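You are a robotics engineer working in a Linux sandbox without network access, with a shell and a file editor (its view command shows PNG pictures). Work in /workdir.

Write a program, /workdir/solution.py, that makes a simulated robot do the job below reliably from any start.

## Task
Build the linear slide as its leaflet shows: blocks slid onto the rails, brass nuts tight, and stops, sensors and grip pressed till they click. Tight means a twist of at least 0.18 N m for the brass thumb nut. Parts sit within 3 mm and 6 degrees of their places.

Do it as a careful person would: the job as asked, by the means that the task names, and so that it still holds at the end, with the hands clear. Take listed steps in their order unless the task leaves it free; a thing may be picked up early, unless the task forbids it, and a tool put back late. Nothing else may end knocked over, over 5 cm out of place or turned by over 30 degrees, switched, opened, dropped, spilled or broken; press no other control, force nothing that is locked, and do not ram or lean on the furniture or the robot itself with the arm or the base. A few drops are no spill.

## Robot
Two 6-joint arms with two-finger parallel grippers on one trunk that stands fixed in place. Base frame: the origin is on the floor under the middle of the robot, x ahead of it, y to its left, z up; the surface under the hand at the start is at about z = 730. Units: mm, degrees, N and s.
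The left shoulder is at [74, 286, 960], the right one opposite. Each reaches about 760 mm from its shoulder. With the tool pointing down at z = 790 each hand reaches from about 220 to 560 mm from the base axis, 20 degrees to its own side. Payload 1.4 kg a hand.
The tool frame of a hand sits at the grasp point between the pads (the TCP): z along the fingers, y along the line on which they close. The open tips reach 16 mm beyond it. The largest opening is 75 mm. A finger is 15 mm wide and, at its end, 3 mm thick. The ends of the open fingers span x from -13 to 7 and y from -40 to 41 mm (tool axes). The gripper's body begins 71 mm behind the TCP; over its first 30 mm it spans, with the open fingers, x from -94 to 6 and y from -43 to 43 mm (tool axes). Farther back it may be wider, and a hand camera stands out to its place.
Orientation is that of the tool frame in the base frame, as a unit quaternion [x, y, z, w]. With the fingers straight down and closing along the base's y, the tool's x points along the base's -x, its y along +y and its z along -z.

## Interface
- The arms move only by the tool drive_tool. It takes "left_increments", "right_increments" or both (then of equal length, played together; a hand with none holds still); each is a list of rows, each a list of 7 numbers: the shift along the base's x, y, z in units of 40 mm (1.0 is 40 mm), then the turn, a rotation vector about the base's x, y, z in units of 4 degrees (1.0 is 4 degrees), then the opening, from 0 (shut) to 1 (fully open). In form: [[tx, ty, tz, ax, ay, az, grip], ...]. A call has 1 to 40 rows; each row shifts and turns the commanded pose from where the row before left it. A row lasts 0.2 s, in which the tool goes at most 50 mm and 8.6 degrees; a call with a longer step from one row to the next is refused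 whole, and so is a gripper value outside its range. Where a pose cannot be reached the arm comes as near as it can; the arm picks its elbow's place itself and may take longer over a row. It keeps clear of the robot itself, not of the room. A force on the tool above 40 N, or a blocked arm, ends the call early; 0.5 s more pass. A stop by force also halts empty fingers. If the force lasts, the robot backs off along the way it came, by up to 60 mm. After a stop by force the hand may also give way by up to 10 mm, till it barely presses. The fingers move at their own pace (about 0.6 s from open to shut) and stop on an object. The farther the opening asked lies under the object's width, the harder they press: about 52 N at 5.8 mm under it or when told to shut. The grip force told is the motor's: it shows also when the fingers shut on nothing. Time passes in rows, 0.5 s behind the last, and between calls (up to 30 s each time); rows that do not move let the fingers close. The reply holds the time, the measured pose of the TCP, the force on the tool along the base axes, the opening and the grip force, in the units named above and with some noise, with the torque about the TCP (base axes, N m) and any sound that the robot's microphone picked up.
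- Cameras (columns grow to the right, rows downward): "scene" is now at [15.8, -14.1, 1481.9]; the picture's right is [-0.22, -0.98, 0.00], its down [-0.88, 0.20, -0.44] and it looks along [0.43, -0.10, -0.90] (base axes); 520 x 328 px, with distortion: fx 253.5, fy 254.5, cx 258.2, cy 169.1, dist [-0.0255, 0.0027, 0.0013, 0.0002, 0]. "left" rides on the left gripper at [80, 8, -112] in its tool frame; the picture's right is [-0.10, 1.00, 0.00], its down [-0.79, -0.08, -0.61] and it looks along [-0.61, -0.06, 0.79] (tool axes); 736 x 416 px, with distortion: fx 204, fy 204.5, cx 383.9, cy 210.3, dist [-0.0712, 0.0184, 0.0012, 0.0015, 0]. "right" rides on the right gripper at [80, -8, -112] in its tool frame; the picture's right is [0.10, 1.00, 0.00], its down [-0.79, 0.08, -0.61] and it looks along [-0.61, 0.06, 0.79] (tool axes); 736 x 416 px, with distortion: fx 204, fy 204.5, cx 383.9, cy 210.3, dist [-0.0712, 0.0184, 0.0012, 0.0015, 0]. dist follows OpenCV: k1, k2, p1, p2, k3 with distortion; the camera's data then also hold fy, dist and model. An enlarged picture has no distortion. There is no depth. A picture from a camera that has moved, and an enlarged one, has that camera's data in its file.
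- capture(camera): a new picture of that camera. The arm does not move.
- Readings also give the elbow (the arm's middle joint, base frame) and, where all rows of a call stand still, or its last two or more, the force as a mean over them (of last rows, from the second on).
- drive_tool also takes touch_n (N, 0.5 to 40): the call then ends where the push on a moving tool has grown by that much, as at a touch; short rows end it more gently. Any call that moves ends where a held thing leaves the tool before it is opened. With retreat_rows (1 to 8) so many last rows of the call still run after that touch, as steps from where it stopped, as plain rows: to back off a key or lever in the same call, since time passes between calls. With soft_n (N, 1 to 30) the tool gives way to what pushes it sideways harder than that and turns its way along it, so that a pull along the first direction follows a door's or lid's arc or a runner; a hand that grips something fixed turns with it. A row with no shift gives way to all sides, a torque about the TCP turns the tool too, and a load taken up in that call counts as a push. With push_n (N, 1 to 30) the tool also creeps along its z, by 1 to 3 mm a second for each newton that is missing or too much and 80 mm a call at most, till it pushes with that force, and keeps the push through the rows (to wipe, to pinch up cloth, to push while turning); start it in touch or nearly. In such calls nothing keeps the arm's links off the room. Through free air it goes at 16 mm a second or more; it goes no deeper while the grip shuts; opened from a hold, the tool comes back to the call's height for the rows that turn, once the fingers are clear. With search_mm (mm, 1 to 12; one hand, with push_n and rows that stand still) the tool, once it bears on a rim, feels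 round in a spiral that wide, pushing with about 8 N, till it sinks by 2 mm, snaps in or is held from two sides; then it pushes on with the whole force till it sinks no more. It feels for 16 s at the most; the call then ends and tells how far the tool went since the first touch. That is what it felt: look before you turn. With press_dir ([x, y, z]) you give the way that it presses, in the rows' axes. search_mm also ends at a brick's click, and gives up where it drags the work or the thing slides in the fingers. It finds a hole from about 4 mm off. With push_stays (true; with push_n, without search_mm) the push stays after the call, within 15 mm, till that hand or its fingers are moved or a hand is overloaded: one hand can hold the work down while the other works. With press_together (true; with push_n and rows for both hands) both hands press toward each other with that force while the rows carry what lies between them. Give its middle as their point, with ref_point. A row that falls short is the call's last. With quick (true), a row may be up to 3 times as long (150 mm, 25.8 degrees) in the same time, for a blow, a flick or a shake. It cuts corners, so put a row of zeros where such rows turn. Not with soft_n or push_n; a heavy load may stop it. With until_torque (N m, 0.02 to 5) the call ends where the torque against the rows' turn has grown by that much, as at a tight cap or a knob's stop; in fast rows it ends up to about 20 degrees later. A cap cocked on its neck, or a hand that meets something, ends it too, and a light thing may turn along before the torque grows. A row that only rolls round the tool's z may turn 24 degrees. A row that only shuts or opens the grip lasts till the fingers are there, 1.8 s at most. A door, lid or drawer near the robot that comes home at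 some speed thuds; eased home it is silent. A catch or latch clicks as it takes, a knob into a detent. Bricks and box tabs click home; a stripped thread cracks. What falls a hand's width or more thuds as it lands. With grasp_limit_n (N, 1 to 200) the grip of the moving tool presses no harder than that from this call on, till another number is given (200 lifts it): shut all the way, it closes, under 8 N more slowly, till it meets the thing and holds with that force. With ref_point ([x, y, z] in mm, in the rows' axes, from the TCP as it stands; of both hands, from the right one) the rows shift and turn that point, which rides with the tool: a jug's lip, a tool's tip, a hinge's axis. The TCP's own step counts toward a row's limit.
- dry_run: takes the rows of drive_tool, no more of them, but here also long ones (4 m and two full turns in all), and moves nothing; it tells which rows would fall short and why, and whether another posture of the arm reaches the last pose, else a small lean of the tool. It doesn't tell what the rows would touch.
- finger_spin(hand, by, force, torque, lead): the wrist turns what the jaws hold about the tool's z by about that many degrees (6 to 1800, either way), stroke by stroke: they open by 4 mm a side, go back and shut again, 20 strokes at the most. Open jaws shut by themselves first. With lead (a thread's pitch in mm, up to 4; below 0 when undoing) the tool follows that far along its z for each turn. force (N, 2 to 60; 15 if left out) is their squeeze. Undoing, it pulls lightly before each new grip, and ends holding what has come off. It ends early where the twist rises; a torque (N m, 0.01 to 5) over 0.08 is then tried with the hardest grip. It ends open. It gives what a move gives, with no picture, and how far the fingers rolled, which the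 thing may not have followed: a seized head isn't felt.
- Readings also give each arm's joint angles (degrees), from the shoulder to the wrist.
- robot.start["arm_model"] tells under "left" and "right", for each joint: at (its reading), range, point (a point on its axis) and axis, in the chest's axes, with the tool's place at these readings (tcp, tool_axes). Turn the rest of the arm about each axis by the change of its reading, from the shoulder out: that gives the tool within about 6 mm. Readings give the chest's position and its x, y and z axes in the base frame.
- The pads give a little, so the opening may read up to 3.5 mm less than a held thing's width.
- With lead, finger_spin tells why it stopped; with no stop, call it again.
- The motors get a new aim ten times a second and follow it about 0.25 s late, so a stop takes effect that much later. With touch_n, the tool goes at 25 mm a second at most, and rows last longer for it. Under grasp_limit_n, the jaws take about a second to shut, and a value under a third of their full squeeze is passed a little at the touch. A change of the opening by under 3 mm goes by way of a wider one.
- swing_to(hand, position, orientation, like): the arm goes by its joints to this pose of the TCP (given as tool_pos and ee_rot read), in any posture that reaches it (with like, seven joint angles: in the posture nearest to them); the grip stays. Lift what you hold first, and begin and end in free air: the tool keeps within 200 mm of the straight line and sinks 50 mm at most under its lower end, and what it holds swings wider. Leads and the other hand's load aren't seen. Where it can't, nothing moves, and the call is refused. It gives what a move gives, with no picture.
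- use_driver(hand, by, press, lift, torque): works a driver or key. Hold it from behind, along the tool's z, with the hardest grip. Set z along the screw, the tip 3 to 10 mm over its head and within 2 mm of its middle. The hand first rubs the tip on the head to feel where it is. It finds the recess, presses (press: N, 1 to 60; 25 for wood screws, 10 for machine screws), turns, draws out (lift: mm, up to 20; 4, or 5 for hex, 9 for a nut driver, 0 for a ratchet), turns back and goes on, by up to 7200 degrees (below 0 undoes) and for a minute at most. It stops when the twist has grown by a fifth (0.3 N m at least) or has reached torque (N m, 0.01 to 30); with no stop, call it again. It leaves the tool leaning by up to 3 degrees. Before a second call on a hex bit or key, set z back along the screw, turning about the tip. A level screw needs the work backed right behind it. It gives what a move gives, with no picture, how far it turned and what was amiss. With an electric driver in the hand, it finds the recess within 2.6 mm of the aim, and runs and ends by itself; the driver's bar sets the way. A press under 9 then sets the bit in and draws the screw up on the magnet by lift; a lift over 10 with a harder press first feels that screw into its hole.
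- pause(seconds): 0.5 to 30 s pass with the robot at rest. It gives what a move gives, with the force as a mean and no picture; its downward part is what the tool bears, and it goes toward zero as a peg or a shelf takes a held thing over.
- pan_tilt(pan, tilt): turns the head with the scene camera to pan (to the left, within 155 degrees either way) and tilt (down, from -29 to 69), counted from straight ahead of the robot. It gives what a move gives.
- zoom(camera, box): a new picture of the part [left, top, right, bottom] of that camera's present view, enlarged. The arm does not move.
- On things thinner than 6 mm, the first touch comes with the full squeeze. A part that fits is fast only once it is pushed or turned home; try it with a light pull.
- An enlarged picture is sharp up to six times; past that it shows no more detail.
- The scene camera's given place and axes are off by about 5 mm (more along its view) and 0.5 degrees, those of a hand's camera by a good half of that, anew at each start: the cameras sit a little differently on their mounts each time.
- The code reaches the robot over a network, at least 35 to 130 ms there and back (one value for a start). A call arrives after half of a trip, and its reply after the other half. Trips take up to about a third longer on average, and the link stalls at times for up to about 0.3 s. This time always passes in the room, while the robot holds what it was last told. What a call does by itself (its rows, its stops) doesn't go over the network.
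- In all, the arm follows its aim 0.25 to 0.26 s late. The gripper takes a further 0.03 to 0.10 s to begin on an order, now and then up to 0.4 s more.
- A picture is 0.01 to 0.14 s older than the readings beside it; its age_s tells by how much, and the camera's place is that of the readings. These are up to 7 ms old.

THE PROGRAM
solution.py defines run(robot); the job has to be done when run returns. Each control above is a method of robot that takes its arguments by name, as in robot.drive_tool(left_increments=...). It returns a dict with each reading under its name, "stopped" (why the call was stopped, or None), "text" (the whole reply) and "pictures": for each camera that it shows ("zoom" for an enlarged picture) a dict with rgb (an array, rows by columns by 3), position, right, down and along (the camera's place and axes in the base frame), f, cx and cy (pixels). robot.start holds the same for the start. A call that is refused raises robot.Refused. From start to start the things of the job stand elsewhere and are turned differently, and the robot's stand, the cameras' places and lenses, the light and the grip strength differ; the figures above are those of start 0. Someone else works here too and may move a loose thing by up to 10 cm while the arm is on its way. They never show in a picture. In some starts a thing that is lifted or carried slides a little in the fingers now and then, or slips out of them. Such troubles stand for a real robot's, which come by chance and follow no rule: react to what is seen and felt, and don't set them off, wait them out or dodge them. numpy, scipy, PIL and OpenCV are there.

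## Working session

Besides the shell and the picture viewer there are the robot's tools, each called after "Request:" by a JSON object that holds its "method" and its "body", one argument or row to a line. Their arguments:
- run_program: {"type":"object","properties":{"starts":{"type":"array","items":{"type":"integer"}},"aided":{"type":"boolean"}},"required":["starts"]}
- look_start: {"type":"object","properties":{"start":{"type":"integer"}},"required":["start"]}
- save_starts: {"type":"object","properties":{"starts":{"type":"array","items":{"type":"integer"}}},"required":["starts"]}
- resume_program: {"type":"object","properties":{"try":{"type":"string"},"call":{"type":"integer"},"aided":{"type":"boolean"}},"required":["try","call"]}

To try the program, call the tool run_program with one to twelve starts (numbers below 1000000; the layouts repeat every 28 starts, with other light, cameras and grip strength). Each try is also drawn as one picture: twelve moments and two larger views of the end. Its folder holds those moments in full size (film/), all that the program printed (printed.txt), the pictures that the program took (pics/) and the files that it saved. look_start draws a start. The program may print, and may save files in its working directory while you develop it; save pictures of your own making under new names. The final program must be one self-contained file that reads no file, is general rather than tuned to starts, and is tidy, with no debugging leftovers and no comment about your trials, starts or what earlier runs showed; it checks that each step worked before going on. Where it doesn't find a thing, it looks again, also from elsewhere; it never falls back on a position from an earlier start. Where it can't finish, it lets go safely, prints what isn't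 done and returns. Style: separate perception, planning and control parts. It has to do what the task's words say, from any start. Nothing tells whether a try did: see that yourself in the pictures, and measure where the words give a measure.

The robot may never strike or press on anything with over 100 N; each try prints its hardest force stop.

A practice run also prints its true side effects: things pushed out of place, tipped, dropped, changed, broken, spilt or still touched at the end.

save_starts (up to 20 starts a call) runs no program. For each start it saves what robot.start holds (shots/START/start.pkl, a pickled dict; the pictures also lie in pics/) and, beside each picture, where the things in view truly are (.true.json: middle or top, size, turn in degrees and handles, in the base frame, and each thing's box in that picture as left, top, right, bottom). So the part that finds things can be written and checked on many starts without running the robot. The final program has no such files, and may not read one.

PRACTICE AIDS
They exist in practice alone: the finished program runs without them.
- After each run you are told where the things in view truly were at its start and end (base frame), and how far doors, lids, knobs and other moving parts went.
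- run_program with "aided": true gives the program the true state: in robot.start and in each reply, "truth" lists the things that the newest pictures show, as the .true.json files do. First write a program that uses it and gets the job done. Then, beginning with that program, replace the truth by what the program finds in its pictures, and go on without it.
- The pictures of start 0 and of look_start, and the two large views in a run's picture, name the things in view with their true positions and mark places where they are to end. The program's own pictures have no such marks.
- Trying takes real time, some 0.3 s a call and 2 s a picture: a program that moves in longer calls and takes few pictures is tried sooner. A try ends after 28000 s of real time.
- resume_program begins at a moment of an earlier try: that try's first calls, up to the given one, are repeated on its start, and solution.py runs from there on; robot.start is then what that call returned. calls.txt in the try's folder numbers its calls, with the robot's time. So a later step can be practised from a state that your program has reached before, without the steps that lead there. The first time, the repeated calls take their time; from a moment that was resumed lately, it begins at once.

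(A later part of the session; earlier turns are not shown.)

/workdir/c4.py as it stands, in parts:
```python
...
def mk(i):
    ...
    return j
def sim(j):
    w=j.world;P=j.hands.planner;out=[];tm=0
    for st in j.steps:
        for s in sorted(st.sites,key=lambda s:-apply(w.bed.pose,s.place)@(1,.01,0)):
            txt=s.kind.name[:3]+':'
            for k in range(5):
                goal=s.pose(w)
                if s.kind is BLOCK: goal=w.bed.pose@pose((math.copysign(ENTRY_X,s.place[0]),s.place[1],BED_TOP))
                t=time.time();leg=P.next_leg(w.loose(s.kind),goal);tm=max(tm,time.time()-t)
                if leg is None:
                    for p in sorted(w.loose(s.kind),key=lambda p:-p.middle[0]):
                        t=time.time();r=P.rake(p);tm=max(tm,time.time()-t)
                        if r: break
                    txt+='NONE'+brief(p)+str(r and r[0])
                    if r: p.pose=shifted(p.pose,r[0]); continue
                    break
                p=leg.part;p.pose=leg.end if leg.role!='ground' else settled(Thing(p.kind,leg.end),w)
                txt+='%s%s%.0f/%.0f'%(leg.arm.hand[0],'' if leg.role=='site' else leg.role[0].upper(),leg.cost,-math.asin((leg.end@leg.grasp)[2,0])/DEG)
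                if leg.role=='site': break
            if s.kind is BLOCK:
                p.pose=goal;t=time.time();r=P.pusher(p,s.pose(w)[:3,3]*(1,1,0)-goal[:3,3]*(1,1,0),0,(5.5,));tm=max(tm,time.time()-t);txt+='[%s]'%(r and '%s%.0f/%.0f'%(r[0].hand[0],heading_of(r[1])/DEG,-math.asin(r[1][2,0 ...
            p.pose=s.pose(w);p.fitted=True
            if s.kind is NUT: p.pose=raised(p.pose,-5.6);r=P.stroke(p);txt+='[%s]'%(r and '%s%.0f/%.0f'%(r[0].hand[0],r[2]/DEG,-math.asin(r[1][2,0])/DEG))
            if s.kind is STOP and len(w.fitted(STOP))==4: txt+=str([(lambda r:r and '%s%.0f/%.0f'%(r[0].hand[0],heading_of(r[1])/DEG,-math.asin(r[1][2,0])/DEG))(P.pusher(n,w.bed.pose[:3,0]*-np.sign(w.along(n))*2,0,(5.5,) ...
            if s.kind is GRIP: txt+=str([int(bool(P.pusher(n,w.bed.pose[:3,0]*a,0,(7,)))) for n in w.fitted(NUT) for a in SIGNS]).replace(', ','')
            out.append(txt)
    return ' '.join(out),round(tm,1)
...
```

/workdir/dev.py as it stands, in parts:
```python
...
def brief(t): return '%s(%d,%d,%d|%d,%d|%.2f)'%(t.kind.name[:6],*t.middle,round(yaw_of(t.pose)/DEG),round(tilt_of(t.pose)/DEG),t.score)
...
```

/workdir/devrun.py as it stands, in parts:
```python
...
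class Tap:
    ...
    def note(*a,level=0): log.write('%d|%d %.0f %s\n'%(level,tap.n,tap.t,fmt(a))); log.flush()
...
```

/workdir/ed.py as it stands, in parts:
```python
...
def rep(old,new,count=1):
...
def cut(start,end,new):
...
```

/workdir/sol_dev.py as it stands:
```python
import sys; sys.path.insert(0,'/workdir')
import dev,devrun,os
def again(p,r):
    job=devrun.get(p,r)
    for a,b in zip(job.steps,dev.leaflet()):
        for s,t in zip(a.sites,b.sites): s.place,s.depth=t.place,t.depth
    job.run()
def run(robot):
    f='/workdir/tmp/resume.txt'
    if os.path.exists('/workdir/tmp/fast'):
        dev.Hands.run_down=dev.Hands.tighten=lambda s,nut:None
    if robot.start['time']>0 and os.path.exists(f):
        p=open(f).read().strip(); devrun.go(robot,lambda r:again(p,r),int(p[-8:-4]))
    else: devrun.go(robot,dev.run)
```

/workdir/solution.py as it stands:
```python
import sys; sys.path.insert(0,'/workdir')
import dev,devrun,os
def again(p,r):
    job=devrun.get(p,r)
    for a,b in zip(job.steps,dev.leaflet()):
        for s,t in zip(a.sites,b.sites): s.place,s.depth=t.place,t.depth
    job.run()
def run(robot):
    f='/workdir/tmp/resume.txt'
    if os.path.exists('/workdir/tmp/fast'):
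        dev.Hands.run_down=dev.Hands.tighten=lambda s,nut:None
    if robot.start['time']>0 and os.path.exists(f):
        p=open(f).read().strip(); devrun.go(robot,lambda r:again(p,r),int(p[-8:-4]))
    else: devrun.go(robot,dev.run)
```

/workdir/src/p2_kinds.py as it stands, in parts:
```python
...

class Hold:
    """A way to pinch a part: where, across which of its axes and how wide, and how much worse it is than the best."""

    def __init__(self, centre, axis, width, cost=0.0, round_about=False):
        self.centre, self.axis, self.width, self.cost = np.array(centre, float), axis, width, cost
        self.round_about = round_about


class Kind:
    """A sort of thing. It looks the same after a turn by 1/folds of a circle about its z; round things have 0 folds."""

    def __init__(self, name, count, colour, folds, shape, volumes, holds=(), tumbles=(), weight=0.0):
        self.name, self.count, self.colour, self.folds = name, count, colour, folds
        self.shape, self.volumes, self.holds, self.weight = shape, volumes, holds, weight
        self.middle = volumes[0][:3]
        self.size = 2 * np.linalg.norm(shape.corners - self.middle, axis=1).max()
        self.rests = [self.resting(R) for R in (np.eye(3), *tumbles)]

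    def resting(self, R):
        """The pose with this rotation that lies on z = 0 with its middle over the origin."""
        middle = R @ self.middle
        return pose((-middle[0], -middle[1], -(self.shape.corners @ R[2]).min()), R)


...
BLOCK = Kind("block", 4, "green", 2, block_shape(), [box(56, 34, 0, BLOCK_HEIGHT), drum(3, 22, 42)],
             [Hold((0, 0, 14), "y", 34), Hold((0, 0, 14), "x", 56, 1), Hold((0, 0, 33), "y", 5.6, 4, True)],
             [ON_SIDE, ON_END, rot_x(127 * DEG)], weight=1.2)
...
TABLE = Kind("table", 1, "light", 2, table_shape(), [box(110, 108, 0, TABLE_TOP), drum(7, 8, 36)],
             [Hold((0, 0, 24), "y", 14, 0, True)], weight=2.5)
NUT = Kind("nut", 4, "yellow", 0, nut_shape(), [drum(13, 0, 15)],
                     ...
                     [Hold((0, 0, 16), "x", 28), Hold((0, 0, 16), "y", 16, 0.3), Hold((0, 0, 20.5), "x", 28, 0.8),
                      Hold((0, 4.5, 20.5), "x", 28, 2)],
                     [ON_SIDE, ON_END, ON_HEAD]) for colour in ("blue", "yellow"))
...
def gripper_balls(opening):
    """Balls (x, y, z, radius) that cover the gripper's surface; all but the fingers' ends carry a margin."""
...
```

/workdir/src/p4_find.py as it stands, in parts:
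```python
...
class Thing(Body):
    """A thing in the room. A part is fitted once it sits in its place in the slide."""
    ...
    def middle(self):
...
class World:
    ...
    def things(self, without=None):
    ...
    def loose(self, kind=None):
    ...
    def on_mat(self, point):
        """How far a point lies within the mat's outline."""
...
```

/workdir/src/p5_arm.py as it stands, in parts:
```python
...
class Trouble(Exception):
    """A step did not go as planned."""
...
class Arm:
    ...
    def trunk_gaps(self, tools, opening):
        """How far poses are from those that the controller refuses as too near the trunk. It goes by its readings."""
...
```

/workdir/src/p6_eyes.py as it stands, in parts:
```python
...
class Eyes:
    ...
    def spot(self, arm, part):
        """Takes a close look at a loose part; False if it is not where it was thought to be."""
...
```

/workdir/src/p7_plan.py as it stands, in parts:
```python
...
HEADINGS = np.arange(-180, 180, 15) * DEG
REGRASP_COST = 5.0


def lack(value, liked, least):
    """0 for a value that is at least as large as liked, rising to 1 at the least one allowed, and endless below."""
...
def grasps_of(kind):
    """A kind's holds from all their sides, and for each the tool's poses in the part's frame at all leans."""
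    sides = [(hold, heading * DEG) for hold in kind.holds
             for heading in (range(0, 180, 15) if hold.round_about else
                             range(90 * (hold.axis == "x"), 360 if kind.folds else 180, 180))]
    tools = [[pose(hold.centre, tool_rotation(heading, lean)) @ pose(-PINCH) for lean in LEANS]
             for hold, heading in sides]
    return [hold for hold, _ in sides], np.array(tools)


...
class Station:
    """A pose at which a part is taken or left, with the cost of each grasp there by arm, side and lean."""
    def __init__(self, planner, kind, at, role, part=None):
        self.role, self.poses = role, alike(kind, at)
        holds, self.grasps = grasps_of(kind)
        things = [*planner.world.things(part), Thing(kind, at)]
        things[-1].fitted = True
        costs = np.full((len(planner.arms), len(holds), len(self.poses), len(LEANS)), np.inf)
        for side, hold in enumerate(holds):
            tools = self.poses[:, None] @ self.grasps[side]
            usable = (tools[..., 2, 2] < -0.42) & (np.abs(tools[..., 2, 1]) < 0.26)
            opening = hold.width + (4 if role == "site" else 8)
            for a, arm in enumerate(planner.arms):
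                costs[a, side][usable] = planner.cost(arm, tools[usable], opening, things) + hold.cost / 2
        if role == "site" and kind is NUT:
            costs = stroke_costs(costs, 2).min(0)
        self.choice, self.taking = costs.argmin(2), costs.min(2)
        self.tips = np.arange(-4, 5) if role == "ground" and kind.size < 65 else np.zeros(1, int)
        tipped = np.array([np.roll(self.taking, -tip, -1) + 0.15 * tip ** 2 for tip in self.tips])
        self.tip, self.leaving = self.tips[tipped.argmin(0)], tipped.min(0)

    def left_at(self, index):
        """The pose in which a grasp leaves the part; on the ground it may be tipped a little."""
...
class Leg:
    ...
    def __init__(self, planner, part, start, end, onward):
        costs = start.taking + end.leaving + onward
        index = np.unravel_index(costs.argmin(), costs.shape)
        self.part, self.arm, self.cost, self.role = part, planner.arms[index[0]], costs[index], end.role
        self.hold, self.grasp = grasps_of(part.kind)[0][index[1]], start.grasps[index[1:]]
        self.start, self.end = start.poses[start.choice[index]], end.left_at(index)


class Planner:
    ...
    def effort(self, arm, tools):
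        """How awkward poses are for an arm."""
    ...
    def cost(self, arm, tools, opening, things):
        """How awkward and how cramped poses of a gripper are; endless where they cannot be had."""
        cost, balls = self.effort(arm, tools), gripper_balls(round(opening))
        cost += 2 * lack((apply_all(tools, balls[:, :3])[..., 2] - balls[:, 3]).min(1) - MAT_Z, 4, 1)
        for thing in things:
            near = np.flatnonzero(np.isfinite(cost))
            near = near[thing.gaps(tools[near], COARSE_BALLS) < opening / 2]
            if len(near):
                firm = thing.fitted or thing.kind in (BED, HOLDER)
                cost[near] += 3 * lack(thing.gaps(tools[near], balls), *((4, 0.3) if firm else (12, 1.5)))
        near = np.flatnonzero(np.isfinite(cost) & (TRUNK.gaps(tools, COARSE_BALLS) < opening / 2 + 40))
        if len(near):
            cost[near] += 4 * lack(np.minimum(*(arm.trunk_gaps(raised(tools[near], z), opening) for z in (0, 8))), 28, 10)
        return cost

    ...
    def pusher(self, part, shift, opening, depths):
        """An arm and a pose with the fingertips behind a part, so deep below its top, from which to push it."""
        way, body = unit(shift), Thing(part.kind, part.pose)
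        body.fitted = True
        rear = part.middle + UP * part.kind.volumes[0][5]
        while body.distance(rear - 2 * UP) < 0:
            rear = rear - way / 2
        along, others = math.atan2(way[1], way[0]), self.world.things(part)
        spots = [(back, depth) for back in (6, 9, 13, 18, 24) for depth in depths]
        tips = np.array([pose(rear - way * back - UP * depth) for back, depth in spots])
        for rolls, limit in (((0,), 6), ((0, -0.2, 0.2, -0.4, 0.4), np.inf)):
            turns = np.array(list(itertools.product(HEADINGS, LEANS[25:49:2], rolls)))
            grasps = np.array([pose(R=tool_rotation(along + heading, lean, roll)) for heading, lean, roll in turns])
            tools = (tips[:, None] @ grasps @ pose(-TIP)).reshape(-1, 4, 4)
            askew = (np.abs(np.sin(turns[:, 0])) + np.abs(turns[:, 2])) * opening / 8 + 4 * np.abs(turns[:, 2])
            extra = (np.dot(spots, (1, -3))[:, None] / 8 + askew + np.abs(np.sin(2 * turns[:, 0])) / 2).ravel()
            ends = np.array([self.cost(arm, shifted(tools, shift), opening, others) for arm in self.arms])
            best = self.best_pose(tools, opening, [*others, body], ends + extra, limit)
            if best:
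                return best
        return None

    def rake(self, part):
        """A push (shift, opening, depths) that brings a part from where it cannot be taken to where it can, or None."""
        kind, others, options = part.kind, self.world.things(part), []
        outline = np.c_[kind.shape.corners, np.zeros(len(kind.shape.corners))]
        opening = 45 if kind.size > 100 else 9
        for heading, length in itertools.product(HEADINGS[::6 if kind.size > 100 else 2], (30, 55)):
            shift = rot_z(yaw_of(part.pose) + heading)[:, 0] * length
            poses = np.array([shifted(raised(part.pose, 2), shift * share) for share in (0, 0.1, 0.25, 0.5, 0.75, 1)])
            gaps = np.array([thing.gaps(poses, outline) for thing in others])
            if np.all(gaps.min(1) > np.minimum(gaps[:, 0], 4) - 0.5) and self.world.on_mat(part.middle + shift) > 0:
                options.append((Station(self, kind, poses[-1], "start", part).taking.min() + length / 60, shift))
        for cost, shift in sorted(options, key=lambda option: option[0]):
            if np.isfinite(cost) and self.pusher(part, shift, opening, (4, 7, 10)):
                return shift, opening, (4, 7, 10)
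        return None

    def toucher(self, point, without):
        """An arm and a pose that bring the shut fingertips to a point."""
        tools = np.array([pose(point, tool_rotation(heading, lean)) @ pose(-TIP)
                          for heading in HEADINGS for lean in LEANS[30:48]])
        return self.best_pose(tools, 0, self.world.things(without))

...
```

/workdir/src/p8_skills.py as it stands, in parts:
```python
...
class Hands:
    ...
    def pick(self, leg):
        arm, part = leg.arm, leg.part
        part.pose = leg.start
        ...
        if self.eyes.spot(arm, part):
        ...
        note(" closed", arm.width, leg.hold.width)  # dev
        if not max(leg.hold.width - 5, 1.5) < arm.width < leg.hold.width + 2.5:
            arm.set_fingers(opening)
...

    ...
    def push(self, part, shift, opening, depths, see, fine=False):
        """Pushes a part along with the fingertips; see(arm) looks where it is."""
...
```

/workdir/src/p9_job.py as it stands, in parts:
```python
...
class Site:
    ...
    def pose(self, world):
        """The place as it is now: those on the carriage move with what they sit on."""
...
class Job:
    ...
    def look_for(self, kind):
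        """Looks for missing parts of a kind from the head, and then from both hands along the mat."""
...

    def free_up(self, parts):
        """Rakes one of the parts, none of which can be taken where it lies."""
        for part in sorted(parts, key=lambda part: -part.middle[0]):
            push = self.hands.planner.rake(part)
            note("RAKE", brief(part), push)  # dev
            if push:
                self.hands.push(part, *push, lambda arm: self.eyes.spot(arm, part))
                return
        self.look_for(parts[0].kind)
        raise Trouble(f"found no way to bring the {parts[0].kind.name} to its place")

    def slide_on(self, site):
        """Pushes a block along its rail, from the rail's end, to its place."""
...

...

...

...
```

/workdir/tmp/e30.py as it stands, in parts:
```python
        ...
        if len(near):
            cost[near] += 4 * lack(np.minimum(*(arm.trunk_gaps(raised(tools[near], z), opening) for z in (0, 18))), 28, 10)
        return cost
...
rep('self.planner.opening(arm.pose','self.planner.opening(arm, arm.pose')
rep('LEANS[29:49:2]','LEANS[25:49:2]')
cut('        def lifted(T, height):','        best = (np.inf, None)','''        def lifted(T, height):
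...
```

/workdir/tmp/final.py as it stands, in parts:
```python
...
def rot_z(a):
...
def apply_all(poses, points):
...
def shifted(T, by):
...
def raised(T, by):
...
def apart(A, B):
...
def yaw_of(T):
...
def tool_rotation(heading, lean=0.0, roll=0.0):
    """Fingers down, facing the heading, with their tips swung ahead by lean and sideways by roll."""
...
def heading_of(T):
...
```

```bash
cd /workdir; export OMP_NUM_THREADS=1; PYTHONPATH=. python - <<'EOF'
from ed import *
rep('for z in (0, 18))), 28, 10)','for z in (0, 8))), 28, 10)')
EOF
cat > c14.py <<'EOF'
from c4 import *
for i,kind in ((1,RAIL),(0,YELLOW),(10,YELLOW)):
    j=mk(i);P=j.hands.planner;w=j.world
    part=min(w.loose(kind),key=lambda p:p.middle[0]);print(i,brief(part),[brief(t) for t in w.things(part) if apart(t.pose,part.pose)<190])
    print(' direct',Station(P,kind,part.pose,'start',part).taking.min())
    others=w.things(part);outline=np.c_[kind.shape.corners,np.zeros(len(kind.shape.corners))]
    for heading,length in itertools.product(HEADINGS[::6 if kind.size>100 else 2],(30,55)):
        shift=rot_z(yaw_of(part.pose)+heading)[:,0]*length
        if shift[0]<5: continue
        poses=np.array([shifted(raised(part.pose,2),shift*s) for s in (0,.1,.25,.5,.75,1)])
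        gaps=np.array([t.gaps(poses,outline) for t in others])
        t=time.time();r=P.pusher(part,shift,45 if kind is RAIL else 9,(4,7,10))
        print('  ',shift,gaps.min().round(1),round(w.on_mat(part.middle+shift)),Station(P,kind,poses[-1],'start',part).taking.min().round(1),r and (r[0].hand,round(heading_of(r[1])/DEG),round(-math.asin(r[1][2,0])/DEG)),round(time.time()-t,1))
EOF
python c14.py
```

```text
1 rail(182,204,736|87,0|1.00) ['rail(217,153,736|90,0|1.00)', 'yellow(261,318,742|104,0|1.00)', 'grip(260,225,743|180,180|1.00)']
 direct inf
   [29.96 -1.54  0.  ] -2.0 92 8.3 None 1.1
   [54.93 -2.83  0.  ] -2.0 117 4.3 None 1.0
0 yellow(165,281,742|103,0|1.00) ['scale (312,256,736|82,0|1.00)']
 direct 6.312918791476493
   [  6.56 -29.27   0.  ] 114.3 54 4.9 ('left', -2, -35) 1.8
   [ 12.03 -53.67   0.  ] 89.3 59 3.5 ('left', -2, -35) 1.8
   [ 20.32 -22.07   0.  ] 105.5 67 1.9 None 1.8
   [ 37.25 -40.46   0.  ] 86.0 84 1.6 None 1.8
   [28.63 -8.95  0.  ] 99.1 76 1.7 None 1.7
   [ 52.49 -16.41   0.  ] 74.5 100 1.3 None 1.8
   [29.27  6.56  0.  ] 100.8 76 1.7 None 1.7
   [53.67 12.03  0.  ] 77.4 93 1.3 None 1.7
   [22.07 20.32  0.  ] 109.9 69 1.8 None 1.8
   [40.46 37.25  0.  ] 94.2 66 1.6 None 1.8
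   [ 8.95 28.63  0.  ] 124.1 56 4.0 ('left', -2, -35) 2.0
   [16.41 52.49  0.  ] 120.2 50 2.4 ('left', -2, -35) 1.9
10 yellow(167,197,742|117,0|1.00) ['rail(209,55,736|79,0|1.00)', 'scale (304,236,736|7,0|1.00)']
 direct inf
   [ 13.81 -26.63   0.  ] 27.8 65 4.8 None 2.4
   [ 25.31 -48.83   0.  ] 12.1 77 3.4 None 2.6
   [ 25.27 -16.16   0.  ] 21.7 76 2.2 None 2.7
   [ 46.33 -29.63   0.  ] 2.1 98 2.6 None 2.8
   [29.97 -1.36  0.  ] 31.5 81 1.7 None 2.7
   [54.94 -2.5   0.  ] 13.2 106 0.9 None 2.7
   [26.63 13.81  0.  ] 30.8 77 2.0 None 2.8
   [48.83 25.31  0.  ] 6.1 100 1.7 None 2.7
   [16.16 25.27  0.  ] 37.0 67 4.1 None 2.8
   [29.63 46.33  0.  ] 21.2 80 2.0 None 2.7
```

```bash
cd /workdir; export OMP_NUM_THREADS=1; cat > tmp/e32.py <<'EOF'
from ed import *
rep('''            cost[near] += 4 * lack(np.minimum(*(arm.trunk_gaps(raised(tools[near], z), opening) for z in (0, 8))), 28, 10)
''','''            gaps = [arm.trunk_gaps(raised(tools[near], rise), opening) for rise in (0, 8)]
            cost[near] += 7 * lack(np.minimum(*gaps), 28, 6)
''')
cut('class Hold:','class Kind:','''class Hold:
    """A way to pinch a part: where, across which of its axes (None: any) and how wide, and how awkward it is.

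    A rough hold leaves the part's turn to chance, so it only serves to move the part to another place on the mat.
    """

    def __init__(self, centre, axis, width, cost=0.0, rough=False):
        self.centre, self.axis, self.width, self.cost, self.rough = np.array(centre, float), axis, width, cost, rough


''')
rep('Hold((0, 0, 33), "y", 5.6, 4, True)','Hold((0, 0, 33), None, 5.6, 4)')
rep('Hold((0, 0, 24), "y", 14, 0, True)','Hold((0, 0, 24), None, 14)')
rep('''Hold((0, 4.5, 20.5), "x", 28, 2)],''','''Hold((0, 4.5, 20.5), "x", 28, 2), Hold((0, 0, 14), None, 32, 2, rough=True)],''')
rep('if hold.round_about else','if hold.axis is None else')
rep('''            usable = (tools[..., 2, 2] < -0.42) & (np.abs(tools[..., 2, 1]) < 0.26)
''','''            usable = (tools[..., 2, 2] < -0.42) & (np.abs(tools[..., 2, 1]) < 0.26) & (role != "site" or not hold.rough)
''')
rep('if not max(leg.hold.width - 5, 1.5) < arm.width','if not max(leg.hold.width - (20 if leg.hold.rough else 5), 1.5) < arm.width')
rep('LEANS[25:49:2]','LEANS[29:49:2]')
rep('((0, -0.2, 0.2, -0.4, 0.4), np.inf)','((0, -0.3, 0.3, -0.6, 0.6), np.inf)')
rep('''        self.start, self.end = start.poses[start.choice[index]], end.left_at(index)
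''','''        self.start, self.end, self.taking = start.poses[start.choice[index]], end.left_at(index), start.taking[index]
''')
cut('    def rake(self, part):','    def toucher','''    def rake(self, part):
        """A shift by which a part that is hard to take can be pushed to where that is easier, or None."""
        kind, others, options = part.kind, self.world.things(part), []
        outline = np.c_[kind.shape.corners, np.zeros(len(kind.shape.corners))]
        for heading, length in itertools.product(HEADINGS[::6 if kind.size > 100 else 2], (30, 55)):
            shift = rot_z(yaw_of(part.pose) + heading)[:, 0] * length
            poses = np.array([shifted(raised(part.pose, 2), shift * share) for share in (0, 0.1, 0.25, 0.5, 0.75, 1)])
            gaps = np.array([thing.gaps(poses, outline) for thing in others])
            if np.all(gaps.min(1) > np.minimum(gaps[:, 0], 4) - 0.5) and self.world.on_mat(part.middle + shift) > 0:
                options.append((Station(self, kind, poses[-1], "start", part).taking.min() + length / 60, shift))
        limit = Station(self, kind, part.pose, "start", part).taking.min() - 2
        return next((shift for cost, shift in sorted(options, key=lambda option: option[0])
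                     if cost < limit and self.pusher(part, shift, *RAKE)), None)

''')
rep('REGRASP_COST = 5.0\n','REGRASP_COST, RAKE_COST = 5.0, 7.0\n# The opening of fingers that rake a part, and the depths below its top at which their tips may be.\nRAKE = (9, (4, 7, 10))\n')
rep('''        if leg is None:
            self.free_up(parts)
            return
''','''        if (leg is None or leg.taking > RAKE_COST) and self.free_up(parts):
            return
        if leg is None:
            self.look_for(site.kind)
            raise Trouble(f"found no way to bring the {site.kind.name} to its place")
''')
cut('    def free_up(self, parts):','    def slide_on','''    def free_up(self, parts):
        """Rakes one of the parts, all of which are hard to take where they lie; tells whether it could."""
        for part in sorted(parts, key=lambda part: -part.middle[0]):
            shift = self.hands.planner.rake(part)
            note("RAKE", brief(part), shift)  # dev
            if shift is not None:
                self.hands.push(part, shift, *RAKE, lambda arm: self.eyes.spot(arm, part))
                return True
        return False

''')
EOF
PYTHONPATH=. python tmp/e32.py
python - <<'EOF'
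s=open('c4.py').read()
a=s.index('                if leg is None:');b=s.index('                p=leg.part;')
s=s[:a]+'''                if leg is None or leg.taking>RAKE_COST:
                    for p in sorted(w.loose(s.kind),key=lambda p:-p.middle[0]):
                        t=time.time();r=P.rake(p);tm=max(tm,time.time()-t)
                        if r is not None: break
                    txt+='RAKE'+brief(p)+str(r)
                    if r is not None:
                        a,T=P.pusher(p,r,*RAKE);txt+='<%s z%s y%s g%.0f>'%(a.hand[0],T[:3,2],T[:3,1],a.trunk_gaps(T[None],9)[0]);p.pose=shifted(p.pose,r); continue
                    if leg is None: txt+='FAIL';break
'''+s[b:]
open('c4.py','w').write(s)
EOF
(timeout 550 python c4.py 0 1 5 > tmp/a.txt 2>&1 &  timeout 550 python c4.py 7 8 10 > tmp/b.txt 2>&1; wait); cat tmp/a.txt tmp/b.txt | grep -oE "^[0-9]+ |(rai|yel|sto|nut):[^:]*(RAKE|G)[^:]*|rai:[^:]*|yel:[^:]*| [0-9.]+$" | tr '\n' ' ' | sed 's/ \([0-9]\+\)  rai/\n\1 rai/g'
```

```text
0  rai:r1/15 rai sto:RAKEstop(210,-242,741|26,90|1.00)[54.84 -4.14  0.  ]<r z[-0.26  0.02 -0.97] y[0.08 1.   0.  ] g13>rG11/0r5/55['r-0/5', 'l-0/5', 'l-0/5', 'r-0/5'] tab nut:rG9/-20l1/10[r180/10] nut yel:lG15/-30r1/15 sca  4.3
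1 rai:r5/15 rai nut:rG9/-25l1/10[r180/10] gri yel:l4/15 sca  4.5
5 rai:r1/15 rai nut:rG9/-25l0/10[l195/10] nut yel:l1/20 sca  0.6
7 rai:r1/15 rai nut:RAKEnut(666,-294,737|0,0|1.00)[-47.63 -27.5    0.  ]<r z[ 0.63  0.38 -0.68] y[-0.25  0.92  0.3 ] g362>r2/25[r195/5] gri yel:l1/10 blu  2.7
8 rai:r1/10 rai yel:lG11/-25r1/15 sca  4.2
10 rai:r1/15 rai nut:rG10/-25l1/10[r180/10] gri yel:lG15/-20l1/20 sca  4.5 
```

```bash
cd /workdir; cat tmp/a.txt tmp/b.txt | sed 's/ blo:.*//' ; ls tmp/fast; cmp solution.py sol_dev.py; ls runs | tail -4
```

```text
0 rai:r1/15 rai:RAKErail(202,23,736|88,0|1.00)[29.97 -1.27  0.  ]<l z[-0.42  0.02 -0.91] y[0.04 1.   0.  ] g17>r1/10
1 rai:r5/15 rai:RAKErail(182,204,736|87,0|1.00)NoneFAIL
5 rai:r1/15 rai:r4/15
7 rai:r1/15 rai:r1/10
8 rai:r1/10 rai:l8/15
10 rai:r1/15 rai:r6/5
tmp/fast
021_start1
021_start3
021_start4
022_start2
```

```bash
cd /workdir; export OMP_NUM_THREADS=1; cat > c14.py <<'EOF'
from c4 import *
j=mk(1);P=j.hands.planner;w=j.world;kind=RAIL
w.parts.remove(max(w.loose(kind),key=lambda p:p.middle[0]))
part=w.loose(kind)[0]
others=w.things(part);outline=np.c_[kind.shape.corners,np.zeros(len(kind.shape.corners))]
for heading,length in itertools.product(HEADINGS[::6],(30,42,55)):
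    shift=rot_z(yaw_of(part.pose)+heading)[:,0]*length
    if shift[0]<5: continue
    poses=np.array([shifted(raised(part.pose,2),shift*s) for s in (0,.1,.25,.5,.75,1)])
    gaps=np.array([t.gaps(poses,outline) for t in others])
    r=P.pusher(part,shift,*RAKE)
    print('  ',shift,gaps.min().round(1),Station(P,kind,poses[-1],'start',part).taking.min().round(1),r and (r[0].hand,r[1][:3,2]))
turns=np.array(list(itertools.product(HEADINGS,np.arange(-45,76,5)*DEG,np.arange(-60,61,10)*DEG)))
body=Thing(RAIL,part.pose);body.fitted=True
for arm in j.hands.arms:
  for back in (4,6,9):
    tools=np.array([pose((174-back,204,738),tool_rotation(*t))@pose(-TIP) for t in turns])
    e=P.cost(arm,tools,9,[*others,body]);e2=P.cost(arm,shifted(tools,(42,0,0)),9,others)
    print(arm.hand,back,[('%.0f/%.0f/%.0f'%tuple(turns[i]/DEG),round(float(e[i]),1),round(float(e2[i]),1)) for i in np.argsort(e+np.minimum(e2,30))[:6]])
EOF
python c14.py
```

```text
   [29.96 -1.54  0.  ] 31.3 6.0 None
   [41.94 -2.16  0.  ] 19.9 1.4 None
   [54.93 -2.83  0.  ] 7.7 0.2 None
left 4 [('-180/-45/-60', inf, inf), ('-180/-45/-50', inf, inf), ('-180/-45/-40', inf, inf), ('-180/-45/-30', inf, inf), ('-180/-45/-20', inf, inf), ('-180/-45/-10', inf, inf)]
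left 6 [('-180/-45/-60', inf, inf), ('-180/-45/-50', inf, inf), ('-180/-45/-40', inf, inf), ('-180/-45/-30', inf, inf), ('-180/-45/-20', inf, inf), ('-180/-45/-10', inf, inf)]
left 9 [('-180/-45/-60', inf, inf), ('-180/-45/-50', inf, inf), ('-180/-45/-40', inf, inf), ('-180/-45/-30', inf, inf), ('-180/-45/-20', inf, inf), ('-180/-45/-10', inf, inf)]
right 4 [('-180/-45/-60', inf, inf), ('-180/-45/-50', inf, inf), ('-180/-45/-40', inf, inf), ('-180/-45/-30', inf, inf), ('-180/-45/-20', inf, inf), ('-180/-45/-10', inf, inf)]
right 6 [('-180/-45/-60', inf, inf), ('-180/-45/-50', inf, inf), ('-180/-45/-40', inf, inf), ('-180/-45/-30', inf, inf), ('-180/-45/-20', inf, inf), ('-180/-45/-10', inf, inf)]
right 9 [('-180/-45/-60', inf, inf), ('-180/-45/-50', inf, inf), ('-180/-45/-40', inf, inf), ('-180/-45/-30', inf, inf), ('-180/-45/-20', inf, inf), ('-180/-45/-10', inf, inf)]
```

```bash
cd /workdir; export OMP_NUM_THREADS=1; cat > c14.py <<'EOF'
from c4 import *
j=mk(1);P=j.hands.planner;w=j.world;kind=RAIL
w.parts.remove(max(w.loose(kind),key=lambda p:p.middle[0]))
part=w.loose(kind)[0]
others=w.things(part)
turns=np.array(list(itertools.product(HEADINGS,np.arange(-45,76,5)*DEG,np.arange(-60,61,10)*DEG)))
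body=Thing(RAIL,part.pose);body.fitted=True;balls=gripper_balls(9)
for arm in j.hands.arms:
  for back in (6,):
    tools=np.array([pose((174-back,204,738),tool_rotation(*t))@pose(-TIP) for t in turns])
    e=P.effort(arm,tools); mat=(apply_all(tools,balls[:,:3])[...,2]-balls[:,3]).min(1)-MAT_Z
    b=body.gaps(tools,balls); o=np.min([t.gaps(tools,balls) for t in others],0); g=arm.trunk_gaps(tools,9)
    ok=np.flatnonzero(np.isfinite(e)&(mat>1)); print(arm.hand,np.isfinite(e).sum(),len(ok))
    for i in ok[np.argsort(-g[ok])][:60:3]: print('%.0f/%.0f/%.0f'%tuple(turns[i]/DEG),np.array([e[i],mat[i],b[i],o[i],g[i]]).round(1))
EOF
python c14.py
```

```text
left 3809 2204
-90/0/-60 [ 4.3  1.8 -6.  -3.8 33.2]
-90/5/-60 [  4.    1.5  -6.4 -11.3  33.1]
-90/15/-60 [  3.7   1.1  -6.7 -18.5  32.8]
75/-5/60 [  4.2   1.5  -6.6 -10.7  32.6]
-90/-5/-60 [ 4.6  1.5 -6.9  4.  32.1]
-75/5/-60 [  3.5   1.5  -6.4 -13.4  31.3]
-60/-5/-60 [ 3.5  1.5 -6.3 -5.3 30.8]
75/10/60 [ 5.1  1.3 -6.8 -3.  30.2]
-75/15/-60 [ 3.5  1.1 -5.9 -7.  29. ]
105/10/60 [  3.7   1.3  -6.4 -12.6  28.5]
-75/-20/-50 [ 3.2  1.2 -5.9  5.7 27.7]
-60/5/-60 [  3.5   1.5  -5.6 -11.   27.6]
-75/-15/-50 [ 3.   1.5 -5.5  1.  27.2]
105/25/50 [ 6.   1.1 -5.9  6.8 26.8]
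-75/-10/-50 [ 2.9  1.8 -5.9 -0.3 26.5]
90/0/50 [ 2.8  2.5 -5.6  3.1 26.4]
-105/5/-60 [ 4.7  1.5 -6.6 13.3 26.1]
-90/10/-50 [ 2.7  1.9 -5.7 -0.3 25.9]
-90/15/-50 [ 2.8  1.6 -5.8 -1.5 25.6]
60/-10/50 [ 2.9  1.8 -5.9 -2.5 25.4]
right 2430 1328
75/15/60 [ 6.1  1.1 -6.4 -1.3 29. ]
45/-5/60 [ 3.8  1.5 -6.3 -4.6 23.4]
60/0/50 [ 6.8  2.5 -6.   4.6 22.4]
75/20/50 [ 2.9  1.3 -5.9 14.6 21. ]
30/-20/50 [ 4.1  1.2 -6.1 -3.2 18.5]
-30/-35/0 [ 2.8  4.7 -6.  17.6 17.2]
-30/-30/-10 [ 5.8  3.9 -5.9 20.  16.7]
60/0/40 [ 5.9  3.4 -5.1 15.6 15.7]
-30/-35/10 [ 2.9  1.7 -6.2 23.8 15.2]
-15/-30/10 [ 2.4  3.9 -6.9 16.8 14.3]
-45/-35/-10 [ 5.6  1.7 -6.  21.1 13.4]
0/-25/10 [ 7.   4.4 -5.7  7.1 12.9]
120/45/30 [ 2.4  1.2 -5.7 26.1 12.7]
45/-10/40 [ 6.2  2.6 -5.5  4.9 12.2]
-15/-20/0 [ 4.6  6.1 -5.1 20.  10.9]
-30/-30/10 [ 2.5  3.9 -6.1 30.6 10.5]
60/5/40 [ 2.2  3.  -5.4 19.5 10. ]
105/30/30 [ 1.9  2.1 -5.4 36.2  9.7]
-30/-20/-10 [ 8.6  4.8 -6.  27.8  8.6]
90/20/30 [ 1.9  2.9 -4.3 38.8  8.1]
```

```bash
cd /workdir; export OMP_NUM_THREADS=1; PYTHONPATH=. python - <<'EOF'
from ed import *
rep('((0, -0.3, 0.3, -0.6, 0.6), np.inf)','((0, -0.3, 0.3, -0.6, 0.6, -0.8, 0.8, -1, 1), np.inf)')
EOF
timeout 550 python c4.py 0 1 | sed 's/ blo:.* sca/ /'
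```

```text
0 rai:r1/15 rai:RAKErail(202,23,736|88,0|1.00)[29.97 -1.27  0.  ]<l z[-0.42  0.02 -0.91] y[0.04 1.   0.  ] g17>r1/10 :l3/10 4.3
1 rai:r5/15 rai:RAKErail(182,204,736|87,0|1.00)[54.93 -2.83  0.  ]<l z[-0.72 -0.05 -0.69] y[ 0.7  -0.04 -0.72] g12>r1/15 :l3/-0 3.4
```

Request:
{"method": "run_program", "body": {
  "starts": [0,1,7,10]
}}

```text
start 0: the program ran to its end; ended at 1355 s after 893 calls; force stops 0; side effects: none; picture: runs/023_start0/film.png
truly, at the start (base frame, mm): slide bed middle [405.0, -22.0, 742.0], turned -90.0 degrees; slide rail middle [267.0, 9.0, 737.0], turned -92.0 degrees; slide rail middle [206.0, 18.0, 737.0], turned 88.0 degrees; runner block middle [544.0, -361.0, 751.0], turned -56.0 degrees; runner block middle [275.0, -369.0, 751.0], turned -86.0 degrees; runner block middle [516.0, -262.0, 751.0], turned -65.0 degrees; runner block middle [211.0, -414.0, 751.0], turned -8.0 degrees; slide table middle [407.0, 314.0, 748.0], turned 89.0 degrees; white scale bar middle [315.0, 252.0, 737.0], turned 82.0 degrees; brass thumb nut middle [186.0, -352.0, 737.0], turned 160.0 degrees; red end stop middle [205.0, -253.0, 742.0], turned -63.0 degrees; brass thumb nut middle [205.0, -158.0, 737.0], turned 125.0 degrees; red end stop middle [390.0, -335.0, 749.0], turned -37.0 degrees; brass thumb nut middle [219.0, -223.0, 737.0], turned 167.0 degrees; red end stop middle [207.0, -311.0, 749.0], turned -73.0 degrees; brass thumb nut middle [449.0, -298.0, 737.0], turned 144.0 degrees
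truly, at the end (base frame, mm): slide bed middle [405.0, -22.0, 742.0], turned -90.0 degrees; slide rail middle [441.0, -22.0, 751.0], turned -90.0 degrees; slide rail middle [369.0, -22.0, 751.0], turned 90.0 degrees; runner block middle [441.0, 7.0, 767.0], turned 90.0 degrees; runner block middle [441.0, -50.0, 767.0], turned 90.0 degrees; runner block middle [369.0, 6.0, 767.0], turned 90.0 degrees; runner block middle [369.0, -50.0, 767.0], turned 90.0 degrees; slide table middle [406.0, -22.0, 786.0], turned 90.0 degrees; white scale bar middle [333.0, -22.0, 751.0], turned -90.0 degrees; brass thumb nut middle [369.0, 6.0, 789.0], turned -161.0 degrees; red end stop middle [369.0, -108.0, 755.0], turned 28.0 degrees; brass thumb nut middle [369.0, -50.0, 783.0], turned -46.0 degrees; red end stop middle [441.0, -108.0, 755.0], turned -8.0 degrees; brass thumb nut middle [441.0, -50.0, 789.0], turned -161.0 degrees; red end stop middle [369.0, 64.0, 755.0], turned 49.0 degrees; brass thumb nut middle [441.0, 7.0, 789.0], turned 98.0 degrees
The slide is built.
calls 893 sim 1355 real 1089

start 1: the program ran to its end; ended at 1185 s after 906 calls; force stops 0; side effects: none; picture: runs/023_start1/film.png
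truly, at the start (base frame, mm): slide bed middle [405.0, 28.0, 742.0], turned -90.0 degrees; slide rail middle [179.0, 202.0, 737.0], turned -93.0 degrees; slide rail middle [219.0, 152.0, 737.0], turned -89.0 degrees; runner block middle [503.0, -176.0, 751.0], turned 175.0 degrees; runner block middle [588.0, -229.0, 751.0], turned -13.0 degrees; runner block middle [432.0, -207.0, 751.0], turned -75.0 degrees; runner block middle [198.0, -55.0, 751.0], turned 164.0 degrees; slide table middle [420.0, 346.0, 748.0], turned -80.0 degrees; white scale bar middle [322.0, 347.0, 737.0], turned -91.0 degrees; brass thumb nut middle [196.0, -378.0, 737.0], turned -75.0 degrees; red end stop middle [182.0, -213.0, 749.0], turned 132.0 degrees; brass thumb nut middle [265.0, -137.0, 737.0], turned -31.0 degrees; red end stop middle [414.0, -291.0, 749.0], turned 2.0 degrees; brass thumb nut middle [253.0, -268.0, 737.0], turned -107.0 degrees; red end stop middle [512.0, -259.0, 749.0], turned 156.0 degrees; brass thumb nut middle [273.0, -216.0, 737.0], turned -17.0 degrees
truly, at the end (base frame, mm): slide bed middle [405.0, 28.0, 742.0], turned -90.0 degrees; slide rail middle [369.0, 28.0, 751.0], turned -90.0 degrees; slide rail middle [441.0, 28.0, 751.0], turned -90.0 degrees; runner block middle [441.0, 57.0, 767.0], turned -90.0 degrees; runner block middle [369.0, 56.0, 767.0], turned 90.0 degrees; runner block middle [441.0, 0.0, 767.0], turned 90.0 degrees; runner block middle [370.0, -1.0, 767.0], turned -90.0 degrees; slide table middle [406.0, 29.0, 786.0], turned -90.0 degrees; white scale bar middle [333.0, 28.0, 751.0], turned -90.0 degrees; brass thumb nut middle [370.0, -1.0, 789.0], turned -59.0 degrees; red end stop middle [369.0, -58.0, 755.0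], turned 148.0 degrees; brass thumb nut middle [441.0, 57.0, 789.0], turned -90.0 degrees; red end stop middle [441.0, 114.0, 755.0], turned 61.0 degrees; brass thumb nut middle [369.0, 56.0, 789.0], turned 133.0 degrees; red end stop middle [441.0, -58.0, 755.0], turned -174.0 degrees; brass thumb nut middle [441.0, 0.0, 789.0], turned -122.0 degrees
The slide is built.
calls 906 sim 1185 real 1029

start 7: the program ran to its end; ended at 1559 s after 1221 calls; force stops 0; side effects: none; picture: runs/023_start7/film.png
truly, at the start (base frame, mm): slide bed middle [470.0, -83.0, 742.0], turned 88.0 degrees; slide rail middle [334.0, 24.0, 737.0], turned -91.0 degrees; slide rail middle [231.0, -1.0, 737.0], turned -94.0 degrees; runner block middle [732.0, -407.0, 751.0], turned -141.0 degrees; runner block middle [269.0, -387.0, 751.0], turned 128.0 degrees; runner block middle [532.0, -427.0, 751.0], turned 24.0 degrees; runner block middle [450.0, -417.0, 751.0], turned -99.0 degrees; slide table middle [629.0, 284.0, 748.0], turned -73.0 degrees; white scale bar middle [430.0, 241.0, 737.0], turned 106.0 degrees; brass thumb nut middle [665.0, -298.0, 737.0], turned 106.0 degrees; red end stop middle [284.0, -441.0, 749.0], turned -119.0 degrees; brass thumb nut middle [266.0, -196.0, 737.0], turned 130.0 degrees; red end stop middle [429.0, -306.0, 749.0], turned 72.0 degrees; brass thumb nut middle [329.0, -247.0, 737.0], turned -135.0 degrees; red end stop middle [516.0, -297.0, 749.0], turned -59.0 degrees; brass thumb nut middle [590.0, -302.0, 737.0], turned -110.0 degrees
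truly, at the end (base frame, mm): slide bed middle [470.0, -83.0, 742.0], turned 88.0 degrees; slide rail middle [434.0, -81.0, 751.0], turned -92.0 degrees; slide rail middle [506.0, -84.0, 751.0], turned -92.0 degrees; runner block middle [433.0, -110.0, 767.0], turned -93.0 degrees; runner block middle [436.0, -54.0, 767.0], turned -92.0 degrees; runner block middle [508.0, -56.0, 767.0], turned 88.0 degrees; runner block middle [505.0, -112.0, 767.0], turned 88.0 degrees; slide table middle [470.0, -84.0, 786.0], turned -92.0 degrees; white scale bar middle [542.0, -85.0, 751.0], turned 88.0 degrees; brass thumb nut middle [433.0, -110.0, 789.0], turned 58.0 degrees; red end stop middle [431.0, -167.0, 755.0], turned 178.0 degrees; brass thumb nut middle [505.0, -112.0, 789.0], turned -7.0 degrees; red end stop middle [509.0, 2.0, 755.0], turned 100.0 degrees; brass thumb nut middle [508.0, -56.0, 789.0], turned 164.0 degrees; red end stop middle [503.0, -170.0, 755.0], turned -46.0 degrees; brass thumb nut middle [436.0, -54.0, 789.0], turned 174.0 degrees
The slide is built.
calls 1221 sim 1559 real 1280

start 10: the program ran to its end; ended at 225 s after 183 calls; force stops 0; side effects: none; picture: runs/023_start10/film.png
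truly, at the start (base frame, mm): slide bed middle [405.0, 28.0, 742.0], turned -90.0 degrees; slide rail middle [277.0, 4.0, 737.0], turned -96.0 degrees; slide rail middle [215.0, 52.0, 737.0], turned -101.0 degrees; runner block middle [635.0, -312.0, 751.0], turned 41.0 degrees; runner block middle [247.0, -258.0, 751.0], turned 112.0 degrees; runner block middle [398.0, -236.0, 751.0], turned -92.0 degrees; runner block middle [265.0, -181.0, 751.0], turned 1.0 degrees; slide table middle [316.0, 350.0, 748.0], turned 61.0 degrees; white scale bar middle [307.0, 234.0, 737.0], turned 8.0 degrees; brass thumb nut middle [532.0, -184.0, 737.0], turned -72.0 degrees; red end stop middle [479.0, -243.0, 749.0], turned 177.0 degrees; brass thumb nut middle [193.0, -91.0, 737.0], turned 56.0 degrees; red end stop middle [549.0, -106.0, 749.0], turned -65.0 degrees; brass thumb nut middle [528.0, -295.0, 737.0], turned 157.0 degrees; red end stop middle [422.0, -339.0, 749.0], turned 178.0 degrees; brass thumb nut middle [463.0, -173.0, 737.0], turned 131.0 degrees
truly, at the end (base frame, mm): slide bed middle [405.0, 28.0, 742.0], turned -90.0 degrees; slide rail middle [312.0, 23.0, 737.0], turned -90.0 degrees; slide rail middle [441.0, 28.0, 751.0], turned -90.0 degrees; runner block middle [635.0, -312.0, 751.0], turned 41.0 degrees; runner block middle [247.0, -258.0, 751.0], turned 112.0 degrees; runner block middle [398.0, -236.0, 751.0], turned -92.0 degrees; runner block middle [265.0, -181.0, 751.0], turned 1.0 degrees; slide table middle [316.0, 350.0, 748.0], turned 61.0 degrees; white scale bar middle [307.0, 234.0, 737.0], turned 8.0 degrees; brass thumb nut middle [532.0, -184.0, 737.0], turned -72.0 degrees; red end stop middle [479.0, -243.0, 749.0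], turned 177.0 degrees; brass thumb nut middle [193.0, -91.0, 737.0], turned 56.0 degrees; red end stop middle [549.0, -106.0, 749.0], turned -65.0 degrees; brass thumb nut middle [528.0, -295.0, 737.0], turned 157.0 degrees; red end stop middle [422.0, -339.0, 749.0], turned 178.0 degrees; brass thumb nut middle [463.0, -173.0, 737.0], turned 131.0 degrees
Stopped: found no way to bring the rail to its place
Not done: rails, blocks, stops, table, nuts, grip, sensors, scale bar
calls 183 sim 224 real 294
```

```bash
cd /workdir; ./L 023_start10 0 200 'SITE|LEG|TROUBLE|STOPPED|RESYNC|RAKE|shove|pushed|search|closed|down' | cut -c1-170 | head -70
```

```text
19 19 search left ['yellow(167,198,742|118,0|0.86)', 'nut(186,-87,737|0,0|0.95)']
21 24 RESYNC True [0.12 0.1 -0.34 0.0 -0.0 -0.1]
25 28 search right []
25 28 SITE rail [0. 36. 14.]
25 28 LEG rail(272,6,737|83,0|0.98) right site cost 1.0 hold [0. 0. 11.] y head 83 89 lean 15 15 [436.43 29.59 744.]
35 40 closed 15.60 16
38 44 RESYNC True [0.05 -0. 0.18 -1.0 0.0 -0.3]
38 44 TROUBLE the rail slipped out of the fingers
40 46 search right ['rail(300,27,737|86,0|0.96)']
40 46 SITE rail [0. 36. 14.]
40 46 LEG rail(300,27,737|86,0|0.96) right site cost 4.0 hold [-40. 0. 11.] y head 86 89 lean 15 15 [436.43 29.59 744.]
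57 66 closed 0.00 16
59 69 TROUBLE the rail was not caught between the fingers
61 70 search right ['rail(306,28,737|90,0|0.81)']
61 70 SITE rail [0. 36. 14.]
61 70 LEG rail(210,56,737|79,0|0.97) right site cost 6.2 hold [20. 0. 11.] y head 79 89 lean 15 15 [436.43 29.59 744.]
78 89 closed 15.60 16
94 108 SITE rail [0. -36. 14.]
94 108 RAKE rail(306,28,737|90,0|0.81) None
106 122 TROUBLE found no way to bring the rail to its place
106 122 SITE rail [0. -36. 14.]
106 122 RAKE rail(306,25,737|90,0|0.97) None
117 135 TROUBLE found no way to bring the rail to its place
117 135 SITE rail [0. -36. 14.]
117 135 RAKE rail(306,25,737|90,0|0.97) None
128 151 TROUBLE found no way to bring the rail to its place
128 151 SITE rail [0. -36. 14.]
128 151 RAKE rail(306,25,737|90,0|0.97) None
139 166 TROUBLE found no way to bring the rail to its place
139 166 SITE rail [0. -36. 14.]
139 166 RAKE rail(306,25,737|90,0|0.97) None
150 182 TROUBLE found no way to bring the rail to its place
150 182 SITE rail [0. -36. 14.]
150 182 RAKE rail(306,25,737|90,0|0.97) None
161 196 TROUBLE found no way to bring the rail to its place
161 196 SITE rail [0. -36. 14.]
161 196 RAKE rail(306,25,737|90,0|0.97) None
172 210 TROUBLE found no way to bring the rail to its place
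172 210 SITE rail [0. -36. 14.]
172 210 RAKE rail(306,25,737|90,0|0.97) None
183 224 TROUBLE found no way to bring the rail to its place
```

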